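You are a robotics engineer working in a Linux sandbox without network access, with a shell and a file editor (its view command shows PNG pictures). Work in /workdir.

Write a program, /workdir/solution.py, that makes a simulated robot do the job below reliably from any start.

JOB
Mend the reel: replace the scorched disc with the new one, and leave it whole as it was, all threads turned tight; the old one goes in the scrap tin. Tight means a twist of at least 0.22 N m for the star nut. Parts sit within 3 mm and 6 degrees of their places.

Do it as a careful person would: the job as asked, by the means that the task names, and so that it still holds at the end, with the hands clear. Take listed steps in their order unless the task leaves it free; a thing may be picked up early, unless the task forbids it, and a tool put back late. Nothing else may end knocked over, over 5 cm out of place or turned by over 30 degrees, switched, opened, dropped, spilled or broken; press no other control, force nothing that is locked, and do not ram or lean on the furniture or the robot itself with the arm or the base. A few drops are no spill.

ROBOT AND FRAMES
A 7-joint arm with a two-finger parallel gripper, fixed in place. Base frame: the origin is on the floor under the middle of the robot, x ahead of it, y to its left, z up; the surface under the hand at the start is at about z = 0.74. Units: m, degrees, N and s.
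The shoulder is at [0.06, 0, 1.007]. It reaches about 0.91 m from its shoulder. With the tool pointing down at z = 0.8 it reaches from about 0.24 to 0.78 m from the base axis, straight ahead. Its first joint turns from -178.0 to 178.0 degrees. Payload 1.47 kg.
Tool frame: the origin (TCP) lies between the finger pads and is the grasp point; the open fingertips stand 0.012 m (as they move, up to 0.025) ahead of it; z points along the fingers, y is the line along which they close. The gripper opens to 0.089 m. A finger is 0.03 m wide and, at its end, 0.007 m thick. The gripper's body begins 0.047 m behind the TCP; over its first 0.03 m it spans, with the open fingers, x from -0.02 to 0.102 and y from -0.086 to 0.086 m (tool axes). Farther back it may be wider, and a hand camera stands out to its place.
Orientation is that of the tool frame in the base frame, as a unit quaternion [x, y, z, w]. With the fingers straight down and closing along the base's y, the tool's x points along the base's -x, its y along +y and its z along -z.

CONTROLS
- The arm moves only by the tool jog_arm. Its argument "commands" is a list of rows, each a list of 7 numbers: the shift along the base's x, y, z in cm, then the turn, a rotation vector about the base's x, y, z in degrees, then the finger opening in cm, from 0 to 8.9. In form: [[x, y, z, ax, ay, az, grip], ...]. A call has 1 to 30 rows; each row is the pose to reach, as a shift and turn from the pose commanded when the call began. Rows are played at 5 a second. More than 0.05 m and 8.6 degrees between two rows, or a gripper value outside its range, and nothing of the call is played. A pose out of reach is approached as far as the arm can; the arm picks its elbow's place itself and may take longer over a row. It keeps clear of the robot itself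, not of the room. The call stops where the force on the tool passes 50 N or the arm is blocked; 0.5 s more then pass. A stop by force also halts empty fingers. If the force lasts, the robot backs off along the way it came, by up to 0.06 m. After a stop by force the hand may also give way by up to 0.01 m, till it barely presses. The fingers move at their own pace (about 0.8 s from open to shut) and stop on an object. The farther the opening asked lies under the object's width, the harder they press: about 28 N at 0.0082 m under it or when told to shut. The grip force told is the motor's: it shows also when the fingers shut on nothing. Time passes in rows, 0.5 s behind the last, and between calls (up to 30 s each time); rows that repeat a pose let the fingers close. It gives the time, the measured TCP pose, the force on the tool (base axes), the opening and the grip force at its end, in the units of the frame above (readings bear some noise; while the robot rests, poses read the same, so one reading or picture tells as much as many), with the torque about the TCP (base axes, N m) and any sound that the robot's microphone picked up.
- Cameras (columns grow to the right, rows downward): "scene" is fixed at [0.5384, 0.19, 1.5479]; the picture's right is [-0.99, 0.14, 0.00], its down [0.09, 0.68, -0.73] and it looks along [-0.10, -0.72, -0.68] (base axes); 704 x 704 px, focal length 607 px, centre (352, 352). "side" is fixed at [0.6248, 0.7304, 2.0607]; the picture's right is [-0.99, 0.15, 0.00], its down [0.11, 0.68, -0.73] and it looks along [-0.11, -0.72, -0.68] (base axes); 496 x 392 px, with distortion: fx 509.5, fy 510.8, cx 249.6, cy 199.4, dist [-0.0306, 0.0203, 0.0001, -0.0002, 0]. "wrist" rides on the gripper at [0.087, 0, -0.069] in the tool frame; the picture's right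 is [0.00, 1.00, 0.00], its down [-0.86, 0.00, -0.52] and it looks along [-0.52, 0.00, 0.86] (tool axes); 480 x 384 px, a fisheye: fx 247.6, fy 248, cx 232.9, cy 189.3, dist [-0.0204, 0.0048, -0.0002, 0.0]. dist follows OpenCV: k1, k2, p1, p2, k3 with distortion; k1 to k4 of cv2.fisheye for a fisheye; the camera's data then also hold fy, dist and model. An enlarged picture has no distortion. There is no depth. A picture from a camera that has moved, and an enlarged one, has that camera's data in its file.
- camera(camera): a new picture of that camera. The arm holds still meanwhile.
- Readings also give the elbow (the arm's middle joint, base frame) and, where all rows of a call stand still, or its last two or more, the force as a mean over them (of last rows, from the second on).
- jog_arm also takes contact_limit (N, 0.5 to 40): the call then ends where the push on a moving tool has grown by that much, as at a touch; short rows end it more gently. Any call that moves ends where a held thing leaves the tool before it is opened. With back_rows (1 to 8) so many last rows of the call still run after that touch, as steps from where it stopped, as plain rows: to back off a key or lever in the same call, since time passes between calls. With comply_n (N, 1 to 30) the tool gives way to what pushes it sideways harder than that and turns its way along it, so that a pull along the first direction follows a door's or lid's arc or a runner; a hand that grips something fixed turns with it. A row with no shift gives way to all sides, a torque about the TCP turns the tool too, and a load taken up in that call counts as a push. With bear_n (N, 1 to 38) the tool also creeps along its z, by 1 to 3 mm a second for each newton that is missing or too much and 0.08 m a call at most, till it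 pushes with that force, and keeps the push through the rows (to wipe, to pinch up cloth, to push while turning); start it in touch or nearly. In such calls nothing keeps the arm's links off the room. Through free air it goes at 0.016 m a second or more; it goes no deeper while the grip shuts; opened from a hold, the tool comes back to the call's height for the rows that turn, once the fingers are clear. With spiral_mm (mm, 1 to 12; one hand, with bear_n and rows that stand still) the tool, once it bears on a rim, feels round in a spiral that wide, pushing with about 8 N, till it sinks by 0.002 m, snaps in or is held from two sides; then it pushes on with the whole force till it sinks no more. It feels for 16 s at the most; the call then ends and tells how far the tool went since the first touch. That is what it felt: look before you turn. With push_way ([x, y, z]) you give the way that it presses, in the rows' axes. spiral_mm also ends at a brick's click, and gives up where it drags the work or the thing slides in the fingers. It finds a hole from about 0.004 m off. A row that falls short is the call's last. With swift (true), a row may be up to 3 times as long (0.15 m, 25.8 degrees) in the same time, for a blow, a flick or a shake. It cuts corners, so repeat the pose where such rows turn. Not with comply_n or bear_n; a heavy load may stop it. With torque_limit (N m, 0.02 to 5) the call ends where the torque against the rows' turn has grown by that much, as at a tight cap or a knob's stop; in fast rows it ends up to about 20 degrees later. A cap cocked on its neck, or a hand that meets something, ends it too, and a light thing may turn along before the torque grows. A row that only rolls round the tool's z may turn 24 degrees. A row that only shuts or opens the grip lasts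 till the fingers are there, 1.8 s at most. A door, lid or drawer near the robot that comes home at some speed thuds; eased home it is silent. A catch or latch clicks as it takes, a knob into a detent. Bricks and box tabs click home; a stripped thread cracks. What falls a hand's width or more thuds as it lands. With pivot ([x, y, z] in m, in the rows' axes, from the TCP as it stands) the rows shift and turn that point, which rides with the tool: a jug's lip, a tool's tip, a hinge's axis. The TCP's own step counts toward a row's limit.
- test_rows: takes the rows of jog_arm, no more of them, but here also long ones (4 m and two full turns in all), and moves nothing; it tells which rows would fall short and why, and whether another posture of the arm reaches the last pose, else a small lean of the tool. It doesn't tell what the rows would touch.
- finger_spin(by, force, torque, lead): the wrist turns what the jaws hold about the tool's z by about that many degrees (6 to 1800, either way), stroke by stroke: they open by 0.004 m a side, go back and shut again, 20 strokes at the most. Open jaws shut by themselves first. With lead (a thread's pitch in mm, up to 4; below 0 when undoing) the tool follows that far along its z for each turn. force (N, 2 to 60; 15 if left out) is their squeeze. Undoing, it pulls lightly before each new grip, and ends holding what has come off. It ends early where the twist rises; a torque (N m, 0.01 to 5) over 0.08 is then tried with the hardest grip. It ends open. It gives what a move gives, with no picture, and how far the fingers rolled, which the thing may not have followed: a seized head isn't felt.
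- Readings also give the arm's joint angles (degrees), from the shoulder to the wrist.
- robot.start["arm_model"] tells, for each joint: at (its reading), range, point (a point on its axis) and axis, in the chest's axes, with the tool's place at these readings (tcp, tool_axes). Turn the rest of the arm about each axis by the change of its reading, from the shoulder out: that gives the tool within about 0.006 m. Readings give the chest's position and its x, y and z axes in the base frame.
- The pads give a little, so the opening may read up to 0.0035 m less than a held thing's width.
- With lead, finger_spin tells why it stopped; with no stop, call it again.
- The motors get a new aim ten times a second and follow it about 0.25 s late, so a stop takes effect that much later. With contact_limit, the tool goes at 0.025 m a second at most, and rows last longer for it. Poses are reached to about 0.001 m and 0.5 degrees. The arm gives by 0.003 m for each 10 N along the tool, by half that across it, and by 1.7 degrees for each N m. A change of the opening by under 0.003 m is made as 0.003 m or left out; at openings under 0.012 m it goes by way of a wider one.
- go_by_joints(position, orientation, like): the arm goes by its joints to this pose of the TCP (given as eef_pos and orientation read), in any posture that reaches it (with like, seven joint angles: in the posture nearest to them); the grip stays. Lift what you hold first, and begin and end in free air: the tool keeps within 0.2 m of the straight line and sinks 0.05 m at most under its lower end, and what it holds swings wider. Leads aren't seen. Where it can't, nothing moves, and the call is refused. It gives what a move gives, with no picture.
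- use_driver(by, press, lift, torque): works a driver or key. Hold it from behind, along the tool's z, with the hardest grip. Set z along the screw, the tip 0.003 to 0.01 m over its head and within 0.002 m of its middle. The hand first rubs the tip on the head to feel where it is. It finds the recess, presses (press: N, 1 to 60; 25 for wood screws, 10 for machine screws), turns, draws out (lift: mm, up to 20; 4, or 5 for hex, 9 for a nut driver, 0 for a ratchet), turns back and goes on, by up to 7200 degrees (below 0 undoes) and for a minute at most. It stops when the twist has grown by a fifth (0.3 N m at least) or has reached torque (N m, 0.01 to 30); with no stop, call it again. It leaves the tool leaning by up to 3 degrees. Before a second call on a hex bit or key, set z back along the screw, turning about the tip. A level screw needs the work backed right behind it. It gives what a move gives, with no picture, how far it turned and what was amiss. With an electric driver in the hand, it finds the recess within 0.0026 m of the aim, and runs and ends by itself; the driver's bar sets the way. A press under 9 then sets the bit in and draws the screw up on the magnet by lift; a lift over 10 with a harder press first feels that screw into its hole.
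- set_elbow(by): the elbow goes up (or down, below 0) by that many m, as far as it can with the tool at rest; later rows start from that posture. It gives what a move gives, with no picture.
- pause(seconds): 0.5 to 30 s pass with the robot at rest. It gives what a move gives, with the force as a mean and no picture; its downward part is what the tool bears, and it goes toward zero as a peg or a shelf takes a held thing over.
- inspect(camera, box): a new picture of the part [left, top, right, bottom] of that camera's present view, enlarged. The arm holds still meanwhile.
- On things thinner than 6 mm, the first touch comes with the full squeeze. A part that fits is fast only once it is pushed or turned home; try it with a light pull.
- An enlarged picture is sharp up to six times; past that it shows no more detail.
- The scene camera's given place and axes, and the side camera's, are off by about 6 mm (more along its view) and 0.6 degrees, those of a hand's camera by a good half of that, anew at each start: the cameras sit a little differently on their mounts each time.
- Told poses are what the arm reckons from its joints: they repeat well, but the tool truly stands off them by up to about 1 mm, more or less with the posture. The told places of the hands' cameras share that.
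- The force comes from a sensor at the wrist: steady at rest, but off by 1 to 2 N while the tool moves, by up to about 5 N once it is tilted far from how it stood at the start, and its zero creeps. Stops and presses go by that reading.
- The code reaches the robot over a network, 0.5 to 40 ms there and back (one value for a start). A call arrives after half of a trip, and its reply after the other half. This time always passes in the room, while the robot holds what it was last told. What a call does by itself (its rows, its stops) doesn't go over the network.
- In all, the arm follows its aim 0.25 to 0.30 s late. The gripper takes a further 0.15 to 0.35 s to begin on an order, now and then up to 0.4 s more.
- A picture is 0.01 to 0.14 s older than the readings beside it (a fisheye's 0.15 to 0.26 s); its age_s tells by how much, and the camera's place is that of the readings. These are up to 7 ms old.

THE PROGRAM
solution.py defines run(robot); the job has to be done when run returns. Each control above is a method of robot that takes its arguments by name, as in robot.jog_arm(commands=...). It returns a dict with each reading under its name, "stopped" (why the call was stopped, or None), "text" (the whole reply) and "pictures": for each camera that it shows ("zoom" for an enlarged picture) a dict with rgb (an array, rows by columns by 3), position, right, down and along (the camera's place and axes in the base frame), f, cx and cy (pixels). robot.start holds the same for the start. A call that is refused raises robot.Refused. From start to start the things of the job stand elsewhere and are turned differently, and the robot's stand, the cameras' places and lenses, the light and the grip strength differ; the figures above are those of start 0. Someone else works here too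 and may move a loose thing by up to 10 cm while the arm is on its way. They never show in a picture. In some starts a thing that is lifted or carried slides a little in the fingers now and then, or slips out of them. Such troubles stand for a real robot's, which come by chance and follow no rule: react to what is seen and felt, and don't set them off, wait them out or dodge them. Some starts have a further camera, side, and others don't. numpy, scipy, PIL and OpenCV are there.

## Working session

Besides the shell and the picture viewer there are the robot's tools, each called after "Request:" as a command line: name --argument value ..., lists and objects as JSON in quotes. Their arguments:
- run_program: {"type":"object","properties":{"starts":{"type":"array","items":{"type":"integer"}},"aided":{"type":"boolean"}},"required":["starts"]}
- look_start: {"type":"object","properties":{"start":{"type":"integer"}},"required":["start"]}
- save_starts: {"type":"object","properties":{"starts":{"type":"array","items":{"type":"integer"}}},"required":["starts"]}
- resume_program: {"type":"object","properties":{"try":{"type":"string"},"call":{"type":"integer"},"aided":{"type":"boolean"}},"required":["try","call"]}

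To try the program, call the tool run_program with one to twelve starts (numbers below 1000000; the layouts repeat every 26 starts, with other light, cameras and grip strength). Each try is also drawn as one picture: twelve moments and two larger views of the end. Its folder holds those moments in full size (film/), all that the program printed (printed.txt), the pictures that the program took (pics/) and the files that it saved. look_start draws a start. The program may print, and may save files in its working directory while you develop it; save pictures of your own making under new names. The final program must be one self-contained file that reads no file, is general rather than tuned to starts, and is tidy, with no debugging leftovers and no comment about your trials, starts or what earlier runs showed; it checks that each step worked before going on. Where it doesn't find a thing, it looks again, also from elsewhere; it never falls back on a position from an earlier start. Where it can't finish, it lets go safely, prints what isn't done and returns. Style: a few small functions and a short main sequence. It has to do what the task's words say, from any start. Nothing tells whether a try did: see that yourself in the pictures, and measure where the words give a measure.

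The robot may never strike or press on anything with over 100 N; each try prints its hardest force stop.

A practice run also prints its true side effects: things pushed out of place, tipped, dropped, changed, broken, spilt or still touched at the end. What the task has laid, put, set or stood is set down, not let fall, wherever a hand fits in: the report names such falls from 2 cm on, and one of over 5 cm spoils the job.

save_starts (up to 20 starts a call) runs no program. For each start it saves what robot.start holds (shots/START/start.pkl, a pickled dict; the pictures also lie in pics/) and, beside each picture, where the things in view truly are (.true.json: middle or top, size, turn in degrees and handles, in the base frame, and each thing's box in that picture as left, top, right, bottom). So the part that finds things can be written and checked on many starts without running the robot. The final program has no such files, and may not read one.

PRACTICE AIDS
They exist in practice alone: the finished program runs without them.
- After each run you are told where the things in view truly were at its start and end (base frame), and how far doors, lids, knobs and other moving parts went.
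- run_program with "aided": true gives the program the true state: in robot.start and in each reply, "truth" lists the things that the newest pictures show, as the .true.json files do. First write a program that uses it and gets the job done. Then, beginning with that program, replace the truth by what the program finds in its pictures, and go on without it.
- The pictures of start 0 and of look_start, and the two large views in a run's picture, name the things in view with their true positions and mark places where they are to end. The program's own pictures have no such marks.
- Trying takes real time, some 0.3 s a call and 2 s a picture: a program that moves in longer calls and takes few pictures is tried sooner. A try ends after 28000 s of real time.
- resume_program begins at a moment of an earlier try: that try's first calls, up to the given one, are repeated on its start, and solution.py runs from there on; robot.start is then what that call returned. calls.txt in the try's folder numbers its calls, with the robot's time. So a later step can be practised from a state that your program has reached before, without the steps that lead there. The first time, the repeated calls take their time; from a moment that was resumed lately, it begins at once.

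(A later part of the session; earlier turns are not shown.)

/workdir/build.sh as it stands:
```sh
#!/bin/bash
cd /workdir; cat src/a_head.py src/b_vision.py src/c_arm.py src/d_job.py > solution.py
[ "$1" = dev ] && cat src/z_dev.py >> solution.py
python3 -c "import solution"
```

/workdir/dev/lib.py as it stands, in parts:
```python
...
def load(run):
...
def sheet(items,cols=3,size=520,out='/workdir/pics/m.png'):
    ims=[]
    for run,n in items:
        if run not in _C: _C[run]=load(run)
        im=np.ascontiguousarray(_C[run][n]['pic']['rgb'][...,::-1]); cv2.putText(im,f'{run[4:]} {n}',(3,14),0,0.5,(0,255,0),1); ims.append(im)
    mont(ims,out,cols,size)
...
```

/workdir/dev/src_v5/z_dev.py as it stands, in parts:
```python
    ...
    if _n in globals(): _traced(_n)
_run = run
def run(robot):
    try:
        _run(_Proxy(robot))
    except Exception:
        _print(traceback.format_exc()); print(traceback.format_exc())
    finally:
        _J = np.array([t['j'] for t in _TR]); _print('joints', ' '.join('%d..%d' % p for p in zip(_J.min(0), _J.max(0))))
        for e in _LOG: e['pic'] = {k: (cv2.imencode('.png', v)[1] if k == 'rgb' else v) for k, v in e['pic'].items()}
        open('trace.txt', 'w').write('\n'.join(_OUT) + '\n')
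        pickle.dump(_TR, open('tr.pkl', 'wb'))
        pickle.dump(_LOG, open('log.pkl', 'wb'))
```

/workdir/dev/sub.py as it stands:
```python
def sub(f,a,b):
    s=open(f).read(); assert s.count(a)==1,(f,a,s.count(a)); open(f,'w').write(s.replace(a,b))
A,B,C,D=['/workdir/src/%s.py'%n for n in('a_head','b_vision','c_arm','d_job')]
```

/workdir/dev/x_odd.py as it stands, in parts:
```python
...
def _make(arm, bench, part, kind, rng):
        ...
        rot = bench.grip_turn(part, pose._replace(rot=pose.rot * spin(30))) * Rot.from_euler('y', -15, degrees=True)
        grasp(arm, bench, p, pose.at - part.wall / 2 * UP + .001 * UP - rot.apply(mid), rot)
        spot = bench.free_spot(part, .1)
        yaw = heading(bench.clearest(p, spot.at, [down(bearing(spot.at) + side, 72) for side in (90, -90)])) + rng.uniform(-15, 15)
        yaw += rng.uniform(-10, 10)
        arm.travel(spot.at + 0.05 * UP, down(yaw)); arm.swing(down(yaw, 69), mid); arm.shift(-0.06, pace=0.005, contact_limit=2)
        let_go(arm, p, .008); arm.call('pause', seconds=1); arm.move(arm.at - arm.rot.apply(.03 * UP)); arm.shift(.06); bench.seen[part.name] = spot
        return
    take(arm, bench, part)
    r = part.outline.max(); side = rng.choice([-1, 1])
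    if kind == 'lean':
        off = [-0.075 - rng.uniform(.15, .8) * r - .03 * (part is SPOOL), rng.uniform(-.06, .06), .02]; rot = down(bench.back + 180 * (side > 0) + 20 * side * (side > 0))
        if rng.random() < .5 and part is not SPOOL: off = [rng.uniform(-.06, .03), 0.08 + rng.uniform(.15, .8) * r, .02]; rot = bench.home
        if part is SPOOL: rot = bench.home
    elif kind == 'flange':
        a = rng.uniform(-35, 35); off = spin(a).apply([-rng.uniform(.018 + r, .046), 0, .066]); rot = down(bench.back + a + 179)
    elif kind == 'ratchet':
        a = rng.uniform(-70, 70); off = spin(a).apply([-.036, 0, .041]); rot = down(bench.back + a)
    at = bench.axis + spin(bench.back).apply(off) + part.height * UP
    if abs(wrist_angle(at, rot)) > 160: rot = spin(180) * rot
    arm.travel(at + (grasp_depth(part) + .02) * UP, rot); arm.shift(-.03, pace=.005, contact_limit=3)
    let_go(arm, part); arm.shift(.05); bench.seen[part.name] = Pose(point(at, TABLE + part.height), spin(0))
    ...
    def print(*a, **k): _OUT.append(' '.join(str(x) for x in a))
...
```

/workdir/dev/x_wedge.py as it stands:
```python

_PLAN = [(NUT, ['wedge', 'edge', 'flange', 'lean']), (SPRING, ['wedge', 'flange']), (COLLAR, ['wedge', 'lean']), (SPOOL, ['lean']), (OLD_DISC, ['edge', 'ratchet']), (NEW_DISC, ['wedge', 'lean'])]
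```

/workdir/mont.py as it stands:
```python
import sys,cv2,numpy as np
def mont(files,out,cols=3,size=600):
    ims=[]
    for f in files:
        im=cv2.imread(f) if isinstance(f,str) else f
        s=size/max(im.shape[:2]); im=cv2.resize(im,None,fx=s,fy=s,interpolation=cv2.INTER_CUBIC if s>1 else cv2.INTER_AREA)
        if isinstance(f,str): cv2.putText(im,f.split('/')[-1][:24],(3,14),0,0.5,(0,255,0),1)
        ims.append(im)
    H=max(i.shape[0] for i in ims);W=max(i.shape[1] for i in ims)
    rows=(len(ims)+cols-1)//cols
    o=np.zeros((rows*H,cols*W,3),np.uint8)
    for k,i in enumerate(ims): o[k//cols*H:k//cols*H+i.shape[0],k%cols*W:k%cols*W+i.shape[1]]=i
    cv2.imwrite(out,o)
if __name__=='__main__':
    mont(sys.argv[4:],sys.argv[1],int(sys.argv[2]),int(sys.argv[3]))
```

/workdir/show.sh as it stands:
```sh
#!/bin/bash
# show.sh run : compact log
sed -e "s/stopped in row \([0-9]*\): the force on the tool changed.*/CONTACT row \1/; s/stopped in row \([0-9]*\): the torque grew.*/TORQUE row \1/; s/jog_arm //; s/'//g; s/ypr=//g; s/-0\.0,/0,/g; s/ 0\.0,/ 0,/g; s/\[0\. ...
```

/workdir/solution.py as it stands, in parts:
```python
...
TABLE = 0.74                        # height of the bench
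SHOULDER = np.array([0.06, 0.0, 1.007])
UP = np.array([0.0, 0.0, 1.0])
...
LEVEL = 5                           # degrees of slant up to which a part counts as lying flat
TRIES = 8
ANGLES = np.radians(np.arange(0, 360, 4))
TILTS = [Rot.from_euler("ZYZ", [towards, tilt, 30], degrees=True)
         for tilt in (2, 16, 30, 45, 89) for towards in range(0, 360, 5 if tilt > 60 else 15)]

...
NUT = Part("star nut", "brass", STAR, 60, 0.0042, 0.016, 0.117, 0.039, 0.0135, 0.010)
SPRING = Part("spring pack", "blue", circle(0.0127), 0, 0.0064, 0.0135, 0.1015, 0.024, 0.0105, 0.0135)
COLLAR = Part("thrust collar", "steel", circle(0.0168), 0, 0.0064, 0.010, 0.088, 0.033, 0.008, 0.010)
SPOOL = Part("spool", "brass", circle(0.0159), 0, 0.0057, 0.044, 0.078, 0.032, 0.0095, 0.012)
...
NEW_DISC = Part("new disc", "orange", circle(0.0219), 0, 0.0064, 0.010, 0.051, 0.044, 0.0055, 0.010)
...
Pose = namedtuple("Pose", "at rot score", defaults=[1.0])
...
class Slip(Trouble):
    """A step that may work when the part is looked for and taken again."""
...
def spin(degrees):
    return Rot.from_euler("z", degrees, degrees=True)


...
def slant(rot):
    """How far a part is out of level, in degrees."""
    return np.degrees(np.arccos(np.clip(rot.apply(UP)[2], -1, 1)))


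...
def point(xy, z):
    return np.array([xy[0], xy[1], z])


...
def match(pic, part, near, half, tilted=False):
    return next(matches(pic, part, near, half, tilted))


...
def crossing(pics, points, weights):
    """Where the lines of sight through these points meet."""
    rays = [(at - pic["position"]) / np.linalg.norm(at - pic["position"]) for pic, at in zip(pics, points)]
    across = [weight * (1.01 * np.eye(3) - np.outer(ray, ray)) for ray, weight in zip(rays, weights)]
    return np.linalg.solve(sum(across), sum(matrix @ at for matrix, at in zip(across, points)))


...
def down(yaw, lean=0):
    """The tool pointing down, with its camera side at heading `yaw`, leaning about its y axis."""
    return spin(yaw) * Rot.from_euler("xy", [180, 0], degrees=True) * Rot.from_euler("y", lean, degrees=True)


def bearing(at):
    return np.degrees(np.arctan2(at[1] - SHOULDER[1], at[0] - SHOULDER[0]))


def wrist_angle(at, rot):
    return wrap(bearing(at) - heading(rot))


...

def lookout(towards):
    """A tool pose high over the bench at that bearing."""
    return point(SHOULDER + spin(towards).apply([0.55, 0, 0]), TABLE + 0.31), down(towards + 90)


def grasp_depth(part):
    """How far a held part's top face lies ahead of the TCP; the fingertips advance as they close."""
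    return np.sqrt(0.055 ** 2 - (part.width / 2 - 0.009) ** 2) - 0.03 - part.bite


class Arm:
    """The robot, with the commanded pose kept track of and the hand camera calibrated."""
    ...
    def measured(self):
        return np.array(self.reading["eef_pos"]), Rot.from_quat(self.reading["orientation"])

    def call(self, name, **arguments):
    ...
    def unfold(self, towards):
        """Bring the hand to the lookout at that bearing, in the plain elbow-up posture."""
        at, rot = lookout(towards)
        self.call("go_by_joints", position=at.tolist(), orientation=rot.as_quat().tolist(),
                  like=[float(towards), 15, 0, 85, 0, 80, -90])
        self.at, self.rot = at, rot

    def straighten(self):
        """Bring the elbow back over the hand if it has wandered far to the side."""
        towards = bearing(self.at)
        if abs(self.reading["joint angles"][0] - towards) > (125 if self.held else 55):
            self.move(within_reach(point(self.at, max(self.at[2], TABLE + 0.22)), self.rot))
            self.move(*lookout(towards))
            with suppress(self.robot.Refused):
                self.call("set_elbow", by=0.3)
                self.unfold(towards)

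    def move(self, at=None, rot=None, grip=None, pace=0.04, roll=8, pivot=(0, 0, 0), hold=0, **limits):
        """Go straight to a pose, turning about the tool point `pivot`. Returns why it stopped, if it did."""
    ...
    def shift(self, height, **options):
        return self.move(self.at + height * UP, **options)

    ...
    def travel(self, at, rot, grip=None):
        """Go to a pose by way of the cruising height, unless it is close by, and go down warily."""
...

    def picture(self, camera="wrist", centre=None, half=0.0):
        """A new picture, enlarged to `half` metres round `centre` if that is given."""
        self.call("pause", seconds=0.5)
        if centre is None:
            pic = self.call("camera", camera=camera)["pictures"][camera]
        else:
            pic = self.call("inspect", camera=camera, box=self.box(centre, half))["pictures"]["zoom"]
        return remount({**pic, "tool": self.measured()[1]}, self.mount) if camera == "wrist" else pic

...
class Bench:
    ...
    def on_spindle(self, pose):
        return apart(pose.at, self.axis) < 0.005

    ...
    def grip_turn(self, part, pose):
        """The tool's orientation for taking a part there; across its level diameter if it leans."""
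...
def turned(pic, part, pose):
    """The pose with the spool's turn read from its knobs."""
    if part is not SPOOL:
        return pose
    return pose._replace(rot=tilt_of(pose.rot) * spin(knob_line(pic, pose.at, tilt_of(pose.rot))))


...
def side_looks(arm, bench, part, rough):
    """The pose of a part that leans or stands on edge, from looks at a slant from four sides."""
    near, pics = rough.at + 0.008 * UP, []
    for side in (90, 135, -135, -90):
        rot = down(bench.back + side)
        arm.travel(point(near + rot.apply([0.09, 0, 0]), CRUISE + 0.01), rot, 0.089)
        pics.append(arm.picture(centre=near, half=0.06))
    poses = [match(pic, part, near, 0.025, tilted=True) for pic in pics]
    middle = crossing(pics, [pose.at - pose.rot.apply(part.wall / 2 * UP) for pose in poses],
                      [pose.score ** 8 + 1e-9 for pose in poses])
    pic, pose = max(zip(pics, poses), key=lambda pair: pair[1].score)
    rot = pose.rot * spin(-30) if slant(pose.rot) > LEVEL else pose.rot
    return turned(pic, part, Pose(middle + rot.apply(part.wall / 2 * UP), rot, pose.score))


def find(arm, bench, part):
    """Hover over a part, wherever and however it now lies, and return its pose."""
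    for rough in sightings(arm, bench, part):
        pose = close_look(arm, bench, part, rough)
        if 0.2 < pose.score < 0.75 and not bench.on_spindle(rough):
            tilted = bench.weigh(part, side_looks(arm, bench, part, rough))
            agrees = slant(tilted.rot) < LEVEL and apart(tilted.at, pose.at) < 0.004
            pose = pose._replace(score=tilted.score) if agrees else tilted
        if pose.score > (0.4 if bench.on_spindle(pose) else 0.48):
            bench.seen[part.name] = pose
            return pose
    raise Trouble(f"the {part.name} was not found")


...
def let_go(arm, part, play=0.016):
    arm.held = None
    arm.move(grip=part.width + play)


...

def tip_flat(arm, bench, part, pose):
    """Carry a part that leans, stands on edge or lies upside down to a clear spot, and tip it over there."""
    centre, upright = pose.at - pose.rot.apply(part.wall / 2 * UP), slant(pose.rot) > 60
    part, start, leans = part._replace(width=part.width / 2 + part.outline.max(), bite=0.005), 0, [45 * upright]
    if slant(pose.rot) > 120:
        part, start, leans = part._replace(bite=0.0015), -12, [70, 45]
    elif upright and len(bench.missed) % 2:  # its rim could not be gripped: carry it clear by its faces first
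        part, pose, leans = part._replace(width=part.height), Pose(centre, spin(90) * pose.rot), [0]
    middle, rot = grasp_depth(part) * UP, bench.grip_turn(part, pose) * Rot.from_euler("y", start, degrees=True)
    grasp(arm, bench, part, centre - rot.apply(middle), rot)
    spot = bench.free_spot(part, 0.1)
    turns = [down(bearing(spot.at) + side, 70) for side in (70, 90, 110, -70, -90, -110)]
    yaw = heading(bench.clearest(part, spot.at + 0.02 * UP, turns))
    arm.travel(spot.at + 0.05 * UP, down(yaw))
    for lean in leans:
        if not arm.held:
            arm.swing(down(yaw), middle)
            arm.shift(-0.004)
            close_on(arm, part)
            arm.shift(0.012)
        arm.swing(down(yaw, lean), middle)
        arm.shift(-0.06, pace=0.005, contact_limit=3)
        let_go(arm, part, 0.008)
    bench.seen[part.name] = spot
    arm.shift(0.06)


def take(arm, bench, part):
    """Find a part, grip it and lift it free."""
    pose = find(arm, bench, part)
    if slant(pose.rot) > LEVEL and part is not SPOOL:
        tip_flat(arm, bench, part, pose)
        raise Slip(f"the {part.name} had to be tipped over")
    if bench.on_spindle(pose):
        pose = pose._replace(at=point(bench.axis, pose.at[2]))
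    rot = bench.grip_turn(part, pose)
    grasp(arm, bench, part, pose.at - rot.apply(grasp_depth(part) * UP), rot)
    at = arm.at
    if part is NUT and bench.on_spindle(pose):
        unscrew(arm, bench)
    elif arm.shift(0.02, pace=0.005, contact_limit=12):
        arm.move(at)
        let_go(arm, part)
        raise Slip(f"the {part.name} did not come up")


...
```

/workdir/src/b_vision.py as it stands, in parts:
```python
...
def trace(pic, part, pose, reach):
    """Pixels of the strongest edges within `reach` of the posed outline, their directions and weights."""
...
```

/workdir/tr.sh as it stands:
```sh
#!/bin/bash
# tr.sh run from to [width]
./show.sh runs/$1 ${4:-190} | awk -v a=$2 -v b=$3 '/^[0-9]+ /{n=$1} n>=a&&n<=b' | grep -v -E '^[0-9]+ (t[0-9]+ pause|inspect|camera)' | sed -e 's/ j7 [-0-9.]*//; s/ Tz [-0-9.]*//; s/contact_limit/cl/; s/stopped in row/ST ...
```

```bash
cd /workdir && python3 - <<'E'
exec(open('/workdir/dev/sub.py').read())
sub(A,"for tilt in (2, 16, 30, 45, 89)","for tilt in (2, 16, 30, 44, 58, 89)")
sub(D,'''    poses = [match(pic, part, near, 0.025, tilted=True) for pic in pics]
    middle = crossing(pics, [pose.at - pose.rot.apply(part.wall / 2 * UP) for pose in poses],
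                      [pose.score ** 8 + 1e-9 for pose in poses])
    pic, pose = max(zip(pics, poses), key=lambda pair: pair[1].score)
    rot = pose.rot * spin(-30) if slant(pose.rot) > LEVEL else pose.rot
    return turned(pic, part, Pose(middle + rot.apply(part.wall / 2 * UP), rot, pose.score))
''','''    for half in (0.025, 0.01):
        poses = [match(pic, part, near, half, tilted=True) for pic in pics]
        middle = crossing(pics, [pose.at - pose.rot.apply(part.wall / 2 * UP) for pose in poses],
                          [pose.score ** 8 + 1e-9 for pose in poses])
        pic, pose = max(zip(pics, poses), key=lambda pair: pair[1].score)
        near = middle + pose.rot.apply(part.wall / 2 * UP)
    return turned(pic, part, Pose(near, pose.rot * spin(-30 * (slant(pose.rot) > LEVEL)), pose.score))
''')
sub(D,"(0.4 if bench.on_spindle(pose) else 0.48)","(0.4 if bench.on_spindle(pose) else 0.44 if slant(pose.rot) > 60 else 0.48)")
sub(C,'''        self.call("pause", seconds=0.5)
        if centre is None:
''','''        self.settle()
        if centre is None:
''')
sub(C,'''    def picture(self''','''    def settle(self):
        """Let the arm come to rest; if it has given way at some touch, reckon from where it now is."""
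        self.call("pause", seconds=0.5)
        if np.linalg.norm(self.measured()[0] - self.at) > 0.0015:
            self.at = self.measured()[0]

    def picture(self''')
s=open('src/z_dev.py').read()
s=s.replace("_run = run\n","""_settle = Arm.settle; _DRIFT = []
def _settled(arm):
    at = arm.at; _settle(arm); m, r = arm.measured(); _DRIFT.append((np.linalg.norm(m - at) * 1000, np.degrees((r * arm.rot.inv()).magnitude()), _STATE['n']))
    print('      drift', np.round((m - at) * 1000, 1), '%.2f' % _DRIFT[-1][1])
Arm.settle = _settled
_run = run
""").replace("zip(_J.min(0), _J.max(0))))","zip(_J.min(0), _J.max(0))), 'drift', np.round(max(_DRIFT), 1), sum(d[0] > 1.5 for d in _DRIFT))")
open('src/z_dev.py','w').write(s)
E
./build.sh dev; cat dev/x_odd.py dev/x_wedge.py >> solution.py; python3 -c "import solution"
```

```text
(no output)
```

Request:
run_program --starts '[45,46,52,58]' --aided true

```text
start 45: the program ran to its end; ended at 2312 s after 1409 calls; force stops 0; side effects: none; picture: runs/036_start45/film.png
truly, at the start (base frame, m): new disc middle [0.507, -0.033, 0.745], turned -5.0 degrees; reel spool middle [0.66, 0.1, 0.802], turned -90.0 degrees; thrust collar middle [0.66, 0.1, 0.823], turned -90.0 degrees; spring pack middle [0.66, 0.1, 0.834], turned -90.0 degrees; star nut middle [0.66, 0.1, 0.849], turned -90.0 degrees; scrap top [0.642, -0.157, 0.744], turned -36.0 degrees; scrap tin middle [0.642, -0.157, 0.751], turned -36.0 degrees
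truly, at the end (base frame, m): 
nut-wedge90:167+165/3 nut-edge90:356+69/1 nut-flange0:449+29/0 nut-lean32:502+98/1 (setup) pack-wedge180:657+29/0 pack-flange180:710+48/0 (setup) collar-wedge0:803+26/0 collar-lean180:853+48/0 spool-lean9:951+47/0 disc-edge90:1045+66/1 disc-ratchet158:1135+61/1 disc-wedge90:1253+69/1 disc-lean136:1346+63/1
joints -171..156 -51..94 -127..120 19..152 -72..55 18..101 -170..162 drift [  1.3   0.2 818. ] 0

start 46: the program ran to its end; ended at 2755 s after 1645 calls; force stops 0; side effects: none; picture: runs/036_start46/film.png
truly, at the start (base frame, m): new disc middle [0.691, -0.047, 0.745], turned 66.0 degrees; reel spool middle [0.66, 0.1, 0.802], turned -90.0 degrees; thrust collar middle [0.66, 0.1, 0.823], turned -90.0 degrees; spring pack middle [0.66, 0.1, 0.834], turned -90.0 degrees; star nut middle [0.66, 0.1, 0.849], turned -90.0 degrees; scrap top [0.525, -0.072, 0.744], turned 156.0 degrees
truly, at the end (base frame, m): brass ratchet middle [0.66, 0.1, 0.776], turned -90.0 degrees; new disc middle [0.664, -0.059, 0.745], turned 47.0 degrees; reel spool middle [0.457, 0.217, 0.768], turned -90.0 degrees; thrust collar middle [0.577, 0.25, 0.745], turned 178.0 degrees; spring pack middle [0.657, 0.251, 0.747], turned -69.0 degrees; star nut middle [0.51, 0.098, 0.748], turned -88.0 degrees; scorched disc middle [0.624, 0.33, 0.745], turned 158.0 degrees; scrap top [0.525, -0.072, 0.744], turned 156.0 degrees; scrap tin middle [0.525, -0.072, 0.751], turned 156.0 degrees; leaflet middle [0.937, 0.046, 0.873], turned -91.0 degrees
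nut-wedge90:167+223/5 nut-edge90:414+69/1 nut-flange0:507+48/0 nut-lean58:579+65/1 (setup) pack-wedge0:689+28/0 pack-flange0:741+47/0 collar-wedge90:870+205/5 collar-lean55:1099+69/1 spool-lean7:1218+47/0 (setup) disc-edge0:1310+28/0 disc-ratchet23:1362+62/1 disc-wedge90:1481+67/1 disc-lean47:1572+73/1
joints -67..82 -35..88 -60..80 21..147 -75..43 18..101 -165..169 drift [   1.5    0.3 1372. ] 0

start 52: the program ran to its end; ended at 2279 s after 1363 calls; force stops 0; side effects: none; picture: runs/036_start52/film.png
truly, at the start (base frame, m): new disc middle [0.414, -0.455, 0.745], turned 172.0 degrees; reel spool middle [0.538, -0.396, 0.802], turned -135.0 degrees; thrust collar middle [0.538, -0.396, 0.823], turned -135.0 degrees; spring pack middle [0.538, -0.396, 0.834], turned -135.0 degrees; star nut middle [0.538, -0.396, 0.849], turned -135.0 degrees; scrap top [0.457, -0.653, 0.744], turned -98.0 degrees
truly, at the end (base frame, m): brass ratchet middle [0.538, -0.396, 0.776], turned -135.0 degrees; new disc middle [0.427, -0.51, 0.745], turned 13.0 degrees; reel spool middle [0.326, -0.372, 0.768], turned -136.0 degrees; thrust collar middle [0.585, -0.232, 0.745], turned 67.0 degrees; spring pack middle [0.641, -0.288, 0.747], turned -143.0 degrees; star nut middle [0.428, -0.286, 0.748], turned 167.0 degrees; scorched disc middle [0.492, -0.213, 0.745], turned -78.0 degrees; scrap top [0.457, -0.653, 0.744], turned -98.0 degrees; scrap tin middle [0.457, -0.653, 0.751], turned -98.0 degrees; leaflet middle [0.798, -0.544, 0.873], turned -133.0 degrees
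(setup) nut-wedge0:164+30/0 nut-edge90:221+109/2 nut-flange0:354+48/0 nut-lean90:426+151/3 (setup) pack-wedge0:622+28/0 pack-flange0:674+49/0 (setup) collar-wedge180:773+26/0 collar-lean0:823+28/0 spool-lean5:901+47/0 disc-edge90:995+61/1 disc-ratchet157:1080+66/1 (setup) disc-wedge0:1159+28/0 disc-lean37:1211+152/4
joints -175..14 -62..90 -45..118 20..144 -51..85 22..117 -169..158 drift [  1.6   0.3 277. ] 1

start 58: the program ran to its end; ended at 2257 s after 1337 calls; force stops 0; side effects: none; picture: runs/036_start58/film.png
truly, at the start (base frame, m): new disc middle [0.61, -0.404, 0.745], turned -170.0 degrees; reel spool middle [0.714, -0.219, 0.802], turned -135.0 degrees; thrust collar middle [0.714, -0.219, 0.823], turned -135.0 degrees; spring pack middle [0.714, -0.219, 0.834], turned -135.0 degrees; star nut middle [0.714, -0.219, 0.849], turned -135.0 degrees; scrap top [0.493, -0.306, 0.744], turned 14.0 degrees; scrap tin middle [0.493, -0.306, 0.751], turned 14.0 degrees
truly, at the end (base frame, m): brass ratchet middle [0.714, -0.218, 0.776], turned -140.0 degrees; new disc middle [0.718, 0.014, 0.745], turned -147.0 degrees; reel spool middle [0.494, -0.132, 0.768], turned -135.0 degrees; thrust collar middle [0.662, -0.057, 0.745], turned 137.0 degrees; spring pack middle [0.614, -0.122, 0.747], turned -79.0 degrees; star nut middle [0.782, -0.135, 0.748], turned 118.0 degrees; scorched disc middle [0.577, -0.03, 0.745], turned 123.0 degrees; scrap top [0.493, -0.306, 0.744], turned 14.0 degrees; scrap tin middle [0.493, -0.306, 0.751], turned 14.0 degrees
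167 434 FAILED star nut wedge the star nut could not be put in place [-10. 108.   8.] tilt 180
pack-wedge90:519+137/3 pack-flange180:680+48/0 (setup) collar-wedgeunseen:775+37/0 collar-leanunseen:838+91/1 spool-lean6:979+47/0 (setup) disc-edge0:1071+28/0 disc-ratchet25:1123+65/1 (setup) disc-wedge0:1208+28/0 disc-lean11:1260+77/1
joints -62..43 -12..88 -41..32 18..132 -56..28 24..105 -151..168 drift [  2.    0.2 529. ] 8
```

```bash
cd /workdir && python3 - <<'E'
import pickle, numpy as np,re
np.set_printoptions(precision=0, suppress=True, linewidth=200)
for r in (45,52):
    T=pickle.load(open(f'runs/036_start{r}/tr.pkl','rb'))
    L={int(m[1]):l for l in open(f'runs/036_start{r}/trace.txt') if (m:=re.match(r'(\d+) t\d+',l))}
    d=[t['j'][0]-np.degrees(np.arctan2(t['p'][1],t['p'][0]-.06)) for t in T]; last=None
    for i,t in enumerate(T):
        if (abs(d[i])>95 or (i and abs(d[i-1])>95) or (i+1<len(T) and abs(d[i+1])>95)) and (last is None or abs(np.array(t['j'])-last).max()>8):
            last=np.array(t['j']); print(r,t['n'],L.get(t['n'],'x x x').split()[2],last,np.array(t['p'])*1000,'d %.0f'%d[i],'o',t['o'])
E
awk '/^[0-9]+ /{n=$1} /drift/{print n,$0}' runs/036_start58/trace.txt | python3 -c "
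import sys,re,numpy as np
for l in sys.stdin:
    v=np.array(re.search(r'\[(.*)\]',l)[1].split(),float)
    if np.linalg.norm(v)>1.35: print(l.strip())
"
```

```text
45 361 jog_arm [ 95. -29. -67. 127. -29.  68. -77.] [454. 134. 961.] d 76 o 0.0887
45 362 jog_arm [ 147.  -30. -110.   84.  -28.   86.  -72.] [ 581.  178. 1051.] d 128 o 0.0887
45 363 set_elbow [ 157.  -21. -127.   85.  -17.   82.  -79.] [ 580.  178. 1050.] d 138 o 0.0887
45 364 go_by_joints [ 19.  14.  -0.  86.  -0.  80. -90.] [ 581.  178. 1050.] d 0 o 0.0887
45 1066 jog_arm [-119.  -50.   65.  131.   45.   80.   59.] [ 366. -233.  960.] d -82 o 0.0887
45 1067 jog_arm [-167.  -27.  114.   84.   24.   85. -106.] [ 497. -333. 1051.] d -130 o 0.0887
45 1069 go_by_joints [-36.  14.  -1.  85.   0.  80. -90.] [ 498. -334. 1050.] d 1 o 0.0887
52 214 jog_arm [-130.   44.   60.  129.   31.   58. -132.] [ 357. -287.  840.] d -86 o 0.0528
52 215 jog_arm [-145.   29.   77.  128.   40.   72. -126.] [ 357. -287.  960.] d -101 o 0.0528
52 216 jog_arm [-90.  24.  59.  84. -20.  83. -77.] [ 456. -383. 1050.] d -46 o 0.0528
52 516 jog_arm [-112.  -15.   72.  132.   18.   54. -104.] [ 394. -257.  905.] d -74 o 0.0435
52 517 jog_arm [-151.  -18.  114.  137.   27.   38. -110.] [ 395. -257.  806.] d -113 o 0.0435
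52 518 jog_arm [-175.  -53.  106.  123.   79.  102. -161.] [ 387. -267.  800.] d -136 o 0.0435
52 519 jog_arm [-175.  -62.  106.  122.   86.  106. -163.] [ 387. -268.  773.] d -136 o 0.0435
52 522 jog_arm [-165.  -49.   82.  117.   71.  118. -150.] [ 387. -267.  961.] d -126 o 0.0495
52 523 jog_arm [-167.  -62.   74.   80.   64.  108. -126.] [ 486. -349. 1051.] d -127 o 0.0495
52 524 set_elbow [-172.  -25.  119.   84.   22.   84. -104.] [ 486. -349. 1051.] d -133 o 0.0495
52 525 go_by_joints [-40.  14.   0.  85.   0.  80. -90.] [ 486. -348. 1050.] d -0 o 0.0495
9       drift [ 0.  -0.5  1.8] 0.00
12       drift [-0.5  0.5 -1.7] 0.25
135       drift [ 1.3 -0.5  0.2] 0.40
175       drift [ 1.3 -0.7  0.2] 0.15
179       drift [ 0.3  0.3 -1.4] 0.05
255       drift [-0.6 -1.4  0.1] 0.26
384       drift [ 0.  -0.1 -1.5] 0.01
397       drift [ 0.5 -1.1  1.1] 0.12
451       drift [ 0.7  0.4 -1.1] 0.26
484       drift [0.7 1.2 0.2] 0.31
525       drift [-0.4  1.2  0.7] 0.22
529       drift [-0.7  1.9  0. ] 0.24
599       drift [ 0.7 -1.3  0. ] 0.13
906       drift [ 0.3  0.3 -1.3] 0.42
1247       drift [-0.8  0.6  1.3] 0.33
```

```bash
cd /workdir && python3 - <<'E'
exec(open('/workdir/dev/sub.py').read())
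sub(C,'''def lookout(towards):
    """A tool pose high over the bench at that bearing."""
    return point(SHOULDER + spin(towards).apply([0.55, 0, 0]), TABLE + 0.31), down(towards + 90)
''','''def lookout(towards, out):
    """A tool pose high over the bench, at that bearing and distance from the shoulder."""
    return point(SHOULDER + spin(towards).apply([out, 0, 0]), TABLE + 0.31), down(towards + 90)
''')
sub(C,"at, rot = lookout(towards)","at, rot = lookout(towards, 0.55)")
sub(C,'''            self.move(*lookout(towards))
            with suppress(self.robot.Refused):
                self.call("set_elbow", by=0.3)
''','''            self.move(*lookout(towards, 0.48))  # the upper arm stands upright here, so it can swivel
            with suppress(self.robot.Refused):
''')
sub(C,"self.at) > 0.0015:","self.at) > 0.0025:")
s=open('src/z_dev.py').read().replace("d[0] > 1.5","d[0] > 2.5"); open('src/z_dev.py','w').write(s)
E
./build.sh dev; cat dev/x_odd.py dev/x_wedge.py >> solution.py; python3 -c "import solution"; ./tr.sh 036_start58 167 200 170 | grep -v -E 'drift|resting' | head -30
```

```text
#### recover star nut wedge [-10. 108.   8.] tilt 180
===== shift_part (.,.,star nut,park)
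168 t289 {rows: 1, last: [0, 0, 0, 0, 0, 0, 8.9]} p [ 742.  -150.7  925.2] yaw -51.6 F [-0.05, 0.7, 0.04] o 0.0889  
169 t291 {rows: 9, last: [8.08, 1.41, -2.0, -7.21, -14.9, 51.33, 8.9]} p [ 823.1 -136.7  905.6] yaw -0.1 F [0.1, 1.4, 0.1] o 0.0889  
172 t294 {rows: 1, last: [0, 0, 0, 0, 0, 0, 5.9]} p [ 823.1 -137.   905. ] yaw -0.1 F [-0.15, 0.66, 0.28] o 0.0587  
173 t295 {rows: 2, last: [-5.29, 0.34, 0, 0, 12.0, 0, 5.9]} p [ 769.9 -133.2  905. ] yaw -0.1 F [-0.1, 0.7, -0.4] o 0.0587  
174 t300 {cl: 10, rows: 3, last: [1.38, -0.26, -9.4, 0, 0, 0, 5.9]} p [ 784.  -136.1  810.7] yaw -0.1 F [-0.4, -0.1, 0.0] o 0.0587  
   > close_look (star nut,Pose([ 782.8 -135.4  756. ] [0. 0. 0.] s=0.85)) -> Pose([ 781.1 -135.8  739.9] [ 28.2  -0.  180. ] s=0.70)
177 t303 {rows: 3, last: [-1.38, 0.26, 9.4, 0, 0, 0, 8.9]} p [ 769.2 -132.5  905. ] yaw -0.1 F [0.1, 0.4, -0.4] o 0.0889  
178 t305 {rows: 7, last: [-1.15, 7.01, 1.0, -1.61, 3.78, 46.08, 8.9]} p [758.2 -62.7 914.4] yaw 46.3 F [0.3, 0.5, 0.3] o 0.0889  
181 t308 {rows: 1, last: [0, 0, 0, 0, 0, 0, 8.9]} p [757.7 -62.6 914.5] yaw 46.2 F [-0.09, 0.38, -0.04] o 0.0889  
182 t309 {rows: 6, last: [0.16, 1.86, 0, 0, 0, 45.0, 8.9]} p [760.  -43.9 915.5] yaw 91.3 F [-0.1, 0.5, -0.4] o 0.0889  
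185 t311 {rows: 1, last: [0, 0, 0, 0, 0, 0, 8.9]} p [760.  -43.9 915. ] yaw 91.1 F [-0.11, 0.45, -0.35] o 0.0889  
186 t315 {rows: 17, last: [-3.31, -4.65, 0, 0, 0, -135.0, 8.9]} p [726.5 -90.6 914.6] yaw -43.9 F [-0.2, 0.9, -0.2] o 0.0889  
187 t319 {rows: 17, last: [-3.31, -4.65, 0, 0, 0, -135.0, 8.9]} p [ 693.3 -137.4  914.8] yaw -179.0 F [-0.5, 0.7, 0.0] o 0.0889  
190 t321 {rows: 1, last: [0, 0, 0, 0, 0, 0, 8.9]} p [ 693.5 -137.3  914.9] yaw -178.9 F [-0.39, 0.54, -0.05] o 0.0889  
191 t323 {rows: 6, last: [2.76, -6.31, 0, 0, 0, 45.0, 8.9]} p [ 721.1 -201.   914.2] yaw -134.0 F [0.2, 0.4, 0.1] o 0.0889  
   > side_looks (star nut,Pose([ 782.8 -135.4  756. ] [0. 0. 0.] s=0.85)) -> Pose([ 781.2 -135.6  754.7] [-120.     1.7    1. ] s=0.79)
194 t329 {rows: 1, last: [0, 0, 0, 0, 0, 0, 5.79]} p [ 721.1 -200.9  914.5] yaw -134.0 F [0.09, 0.97, -0.06] o 0.058  
195 t334 {rows: 22, last: [1.04, 7.71, -1.0, 6.85, 5.19, 161.92, 5.79]} p [ 731.6 -123.3  904.9] yaw 28.2 F [-0.2, 0.4, -0.3] o 0.058  
196 t339 {cl: 10, rows: 3, last: [1.57, -0.29, -10.82, 0, 0, 0, 5.79]} p [ 747.3 -126.1  797.1] yaw 28.0 F [0.1, 0.6, 0.1] o 0.058  
197 t340 {cl: 3, rows: 10, last: [3.66, -0.87, -2.98, 0, 0, 0, 5.79]} p [ 751.5 -127.3  792.7] yaw 28.0 F [0, 0.6, -0.3] o 0.058  out of reach
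198 t341 {rows: 1, last: [0, 0, 0.2, 0, 0, 0, 5.79]} p [ 750.6 -127.2  793.6] yaw 28.0 F [0.2, 0.5, -0.8] o 0.058  
199 t343 {rows: 3, last: [-2.16, 0.4, 11.03, 0, 0, 0, 5.79]} p [ 729.8 -123.2  903.3] yaw 28.0 F [-0.1, 0.8, -0.6] o 0.058  
200 t344 {rows: 1, last: [0.09, 0.54, 0, 0.04, -0.02, 0.18, 5.79]} p [ 730.9 -118.1  904.7] yaw 28.5 F [0.1, 0.5, -0.3] o 0.058  
```

Request:
run_program --starts '[45,52,61,38]' --aided true

```text
start 45: the program ran to its end; ended at 2934 s after 1768 calls; force stops 0; side effects: none; picture: runs/037_start45/film.png
truly, at the start (base frame, m): new disc middle [0.507, -0.033, 0.745], turned -5.0 degrees; reel spool middle [0.66, 0.1, 0.802], turned -90.0 degrees; thrust collar middle [0.66, 0.1, 0.823], turned -90.0 degrees; spring pack middle [0.66, 0.1, 0.834], turned -90.0 degrees; star nut middle [0.66, 0.1, 0.849], turned -90.0 degrees; scrap top [0.642, -0.157, 0.744], turned -36.0 degrees; scrap tin middle [0.642, -0.157, 0.751], turned -36.0 degrees
truly, at the end (base frame, m): brass ratchet middle [0.66, 0.1, 0.776], turned -90.0 degrees; new disc middle [0.523, -0.013, 0.745], turned 104.0 degrees; reel spool middle [0.458, 0.215, 0.768], turned -90.0 degrees; thrust collar middle [0.577, 0.249, 0.745], turned 0.0 degrees; spring pack middle [0.656, 0.252, 0.747], turned 107.0 degrees; star nut middle [0.511, 0.097, 0.748], turned 91.0 degrees; scrap top [0.642, -0.157, 0.744], turned -36.0 degrees; scrap tin middle [0.642, -0.157, 0.751], turned -36.0 degrees; leaflet middle [0.898, 0.154, 0.873], turned -75.0 degrees
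nut-wedge90:167+160/3 nut-edge90:351+68/1 nut-flange0:443+48/0 nut-lean33:515+121/2 pack-wedge90:718+137/3 pack-flange0:879+47/0 collar-wedge90:1008+127/2 collar-lean123:1159+70/1 spool-lean7:1279+47/0 disc-edge90:1376+64/1 disc-ratchet23:1464+65/1 disc-wedge90:1586+93/1 disc-lean49:1703+65/1
joints -72..86 -51..95 -56..101 18..147 -72..74 17..97 -163..175 drift [   1.8    0.3 1300. ] 0

start 52: the program ran to its end; ended at 4030 s after 2455 calls; force stops 0; side effects: none; picture: runs/037_start52/film.png
truly, at the start (base frame, m): new disc middle [0.414, -0.455, 0.745], turned 172.0 degrees; reel spool middle [0.538, -0.396, 0.802], turned -135.0 degrees; thrust collar middle [0.538, -0.396, 0.823], turned -135.0 degrees; spring pack middle [0.538, -0.396, 0.834], turned -135.0 degrees; star nut middle [0.538, -0.396, 0.849], turned -135.0 degrees; scrap top [0.457, -0.653, 0.744], turned -98.0 degrees
truly, at the end (base frame, m): 
465 673 FAILED star nut lean the star nut could not be put in place [-97. -28.   8.] tilt 0
(setup) nut-wedge180:125+110/2 nut-edge90:259+111/2 nut-flange0:394+47/0 (setup) pack-wedge0:721+29/0 pack-flange0:774+48/0 collar-wedge90:904+203/4 collar-lean162:1131+867/2 spool-leanunseen:2050+79/1 disc-edgeunseen:2188+64/1 disc-ratchetunseen:2278+61/1 (setup) disc-wedgeunseen:2354+28/0 disc-leanunseen:2408+47/0
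joints -131..18 -37..92 -35..98 18..144 -61..53 17..106 -174..163 drift [   1.3    0.1 2335. ] 0

start 61: the program ran to its end; ended at 2837 s after 1756 calls; force stops 0; side effects: none; picture: runs/037_start61/film.png
truly, at the start (base frame, m): new disc middle [0.449, -0.453, 0.745], turned 146.0 degrees; reel spool middle [0.608, -0.325, 0.802], turned -135.0 degrees; thrust collar middle [0.608, -0.325, 0.823], turned -135.0 degrees; spring pack middle [0.608, -0.325, 0.834], turned -135.0 degrees; star nut middle [0.608, -0.325, 0.849], turned -135.0 degrees; scrap top [0.429, -0.624, 0.744], turned -130.0 degrees; scrap tin middle [0.429, -0.624, 0.751], turned -130.0 degrees
truly, at the end (base frame, m): 
nut-wedge90:167+135/2 nut-edge90:326+65/1 nut-flange0:415+46/0 nut-lean63:485+101/2 pack-wedge90:668+139/3 pack-flange180:831+47/0 collar-wedgeunseen:966+184/3 collar-leanunseen:1176+64/1 spool-leanunseen:1292+47/0 disc-edgeunseen:1388+62/1 disc-ratchetunseen:1476+61/1 disc-wedgeunseen:1596+69/1 disc-leanunseen:1691+65/1
joints -151..24 -36..89 -31..98 34..143 -54..56 16..106 -153..165 drift [  1.5   0.2 523. ] 0

start 38: the program ran to its end; ended at 2713 s after 1663 calls; force stops 0; side effects: none; picture: runs/037_start38/film.png
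truly, at the start (base frame, m): new disc middle [0.524, -0.092, 0.745], turned -114.0 degrees; reel spool middle [0.66, 0.0, 0.802], turned -90.0 degrees; thrust collar middle [0.66, 0.0, 0.823], turned -90.0 degrees; spring pack middle [0.66, 0.0, 0.834], turned -90.0 degrees; star nut middle [0.66, 0.0, 0.849], turned -90.0 degrees; scrap top [0.648, -0.244, 0.744], turned -95.0 degrees
truly, at the end (base frame, m): 
nut-wedge90:201+82/1 (setup) nut-edge0:319+46/0 nut-flange0:430+65/0 nut-lean0:544+70/0 pack-wedge90:696+67/1 pack-flange0:787+47/0 collar-wedge90:916+137/3 collar-lean119:1077+69/1 spool-leanunseen:1198+47/0 disc-edgeunseen:1294+60/1 disc-ratchetunseen:1380+65/1 disc-wedgeunseen:1504+66/1 disc-leanunseen:1596+67/1
joints -84..86 -38..66 -47..99 62..156 -77..56 24..105 -168..159 drift [   1.7    0.2 1273. ] 0
```

```bash
cd /workdir && ./tr.sh 037_start52 463 530 170 | grep -v -E 'drift|resting' | grep -E '####|   >|  T |trying|CONTACT|cl: 3,|2\.9\]|reach' | head -40; python3 - <<'E'
exec(open('/workdir/dev/lib.py').read())
L=load('037_start52')
a=[n for n,e in L.items() if e['who'] in('close_look',) and 465<n][:4]+[n for n,e in L.items() if e['who'] in('close_look','sightings','side_looks') and 1131<n][:8]
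sheet([('037_start52',n) for n in a],4,330)
E
```

```text
#### recover star nut lean [-97. -28.   8.] tilt 0
   > close_look (star nut,Pose([ 449.7 -348.7  756. ] [45.  0.  0.] s=0.85)) -> Pose([ 448.9 -348.5  756. ] [43.5  0.   0. ] s=0.60)
   > side_looks (star nut,Pose([ 449.7 -348.7  756. ] [45.  0.  0.] s=0.85)) -> Pose([ 449.5 -348.5  757. ] [45.   1.7  1. ] s=0.87)
496 t830 {cl: 3, rows: 7, last: [0, 0, -3.0, 0, 0, 0, 5.5]} p [ 449.  -348.7  784.3] yaw 163.6 F [0, 0.8, 0.1] o 0.0549 CONTACT row 5
499 t834 {cl: 3, rows: 7, last: [0, 0, -3.0, 0, 0, 0, 5.5]} p [ 440.3 -346.3  784.1] yaw 163.6 F [-0.3, 0.5, 0.4] o 0.0549 CONTACT row 5
501 t836 {rows: 2, last: [0, 0, 0, 0, 0, 0, 2.9]} p [ 440.1 -346.   786.2] yaw 163.6 F [-0.07, 0.37, -0.11] o 0.0288  
the fingers missed the star nut; trying again
   > close_look (star nut,Pose([ 448.9 -348.5  756. ] [45.  0.  0.] s=0.92)) -> Pose([ 449.  -348.7  756. ] [43.6  0.  -0. ] s=0.58)
   > side_looks (star nut,Pose([ 448.9 -348.5  756. ] [45.  0.  0.] s=0.92)) -> Pose([ 449.1 -348.5  756.5] [-135.     1.7    1. ] s=0.87)
```

View /workdir/pics/m.png

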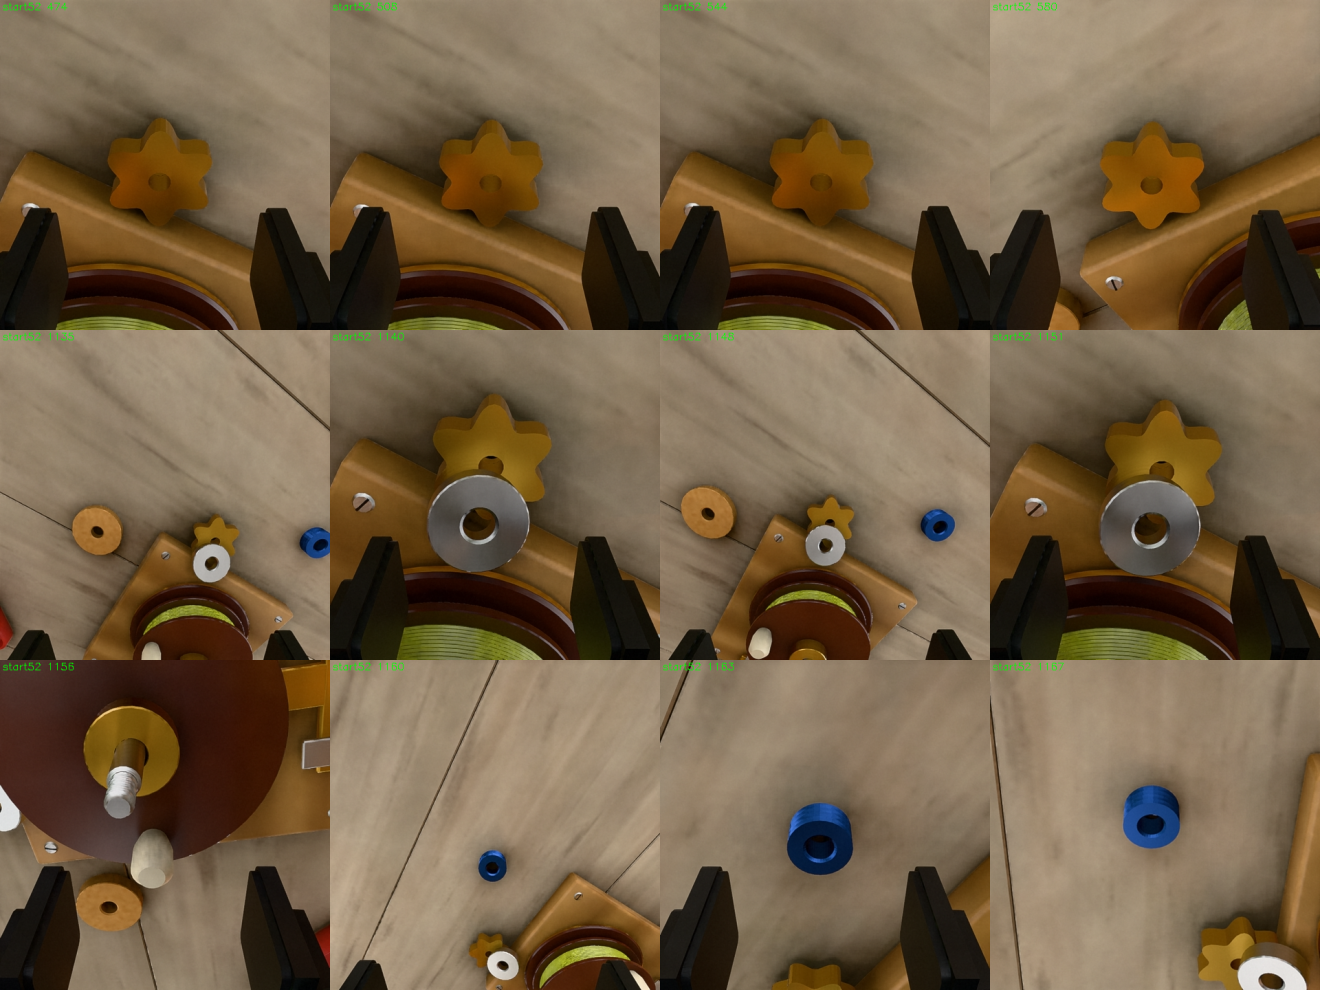

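```bash
cd /workdir && python3 - <<'E'
exec(open('/workdir/dev/sub.py').read())
s=open(D).read()
a=s.index('def tip_flat'); b=s.index('    middle, rot = grasp_depth(part) * UP, bench.grip_turn(part, pose) * Rot.from_euler("y"')
s=s[:a]+'''def tip_flat(arm, bench, part, pose, crosswise=False):
    """Carry a part that leans, stands on edge or lies upside down to a clear spot, and tip it over there.

    With `crosswise` it is gripped at right angles to the usual way, and only carried clear.
    """
    centre, on_edge = pose.at - pose.rot.apply(part.wall / 2 * UP), 60 < slant(pose.rot) < 120
    width, bite, start, leans = part.width / 2 + part.outline.max(), 0.005, 0, [45 * on_edge]
    if slant(pose.rot) > 120:
        bite, start, leans = 0.0015, -12, [70, 45]
    if crosswise:
        width, start, leans, pose = part.height if on_edge else width, 0, [0], Pose(centre, spin(90) * pose.rot)
    part = part._replace(width=width, bite=bite)
'''+s[b:]
open(D,'w').write(s)
sub(D,'''    if slant(pose.rot) > LEVEL and part is not SPOOL:
        tip_flat(arm, bench, part, pose)
        raise Slip(f"the {part.name} had to be tipped over")
''','''    hemmed_in = len(bench.missed) % 3 == 2 and not bench.on_spindle(pose)
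    if part is not SPOOL and (hemmed_in or slant(pose.rot) > LEVEL):
        tip_flat(arm, bench, part, pose, crosswise=hemmed_in)
        raise Slip(f"the {part.name} had to be moved to a clear spot first")
''')
sub(A,"TRIES = 8","TRIES = 10")
s=open('dev/x_odd.py').read()
s=s.replace("    take(arm, bench, part)\n    r = part","""    take(arm, bench, part)
    if kind == 'snug':
        where = rng.choice(['front', 'left', 'right']); out = {'front': 180, 'left': 90, 'right': -90}[where] + bench.back
        r = .0205 if part is NUT else part.outline.max()
        at = bench.axis + spin(out).apply([(.075 if where == 'front' else .08) + r + .025, rng.uniform(-.04, .04), 0]) + part.height * UP
        rot = min([down(out + a) for a in ((30, -150) if part is NUT else (0, 180))], key=lambda t: abs(abs(wrist_angle(at, t)) - 60))
        arm.travel(at + (grasp_depth(part) + .02) * UP, rot); arm.shift(-.03, pace=.005, contact_limit=3); let_go(arm, part); arm.shift(.04)
        rot = min([down(out + a) for a in (90, -90)], key=lambda t: abs(abs(wrist_angle(at, t)) - 60)); o = spin(out).apply([1, 0, 0])
        p = point(at + (r + .02) * o, TABLE + .029); arm.travel(p, rot, .002); arm.move(p - .05 * o, pace=.005, contact_limit=3); arm.move(arm.at + .01 * o); arm.shift(.1)
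        bench.seen[part.name] = Pose(at, spin(0)); return
    r = part""")
open('dev/x_odd.py','w').write(s)
open('dev/x_wedge.py','w').write("\n_PLAN = [(NUT, ['snug', 'snug', 'wedge']), (SPRING, ['snug', 'wedge']), (COLLAR, ['snug']), (NEW_DISC, ['snug'])]\n")
E
./build.sh dev; cat dev/x_odd.py dev/x_wedge.py >> solution.py; python3 -c "import solution"
```

```text
(no output)
```

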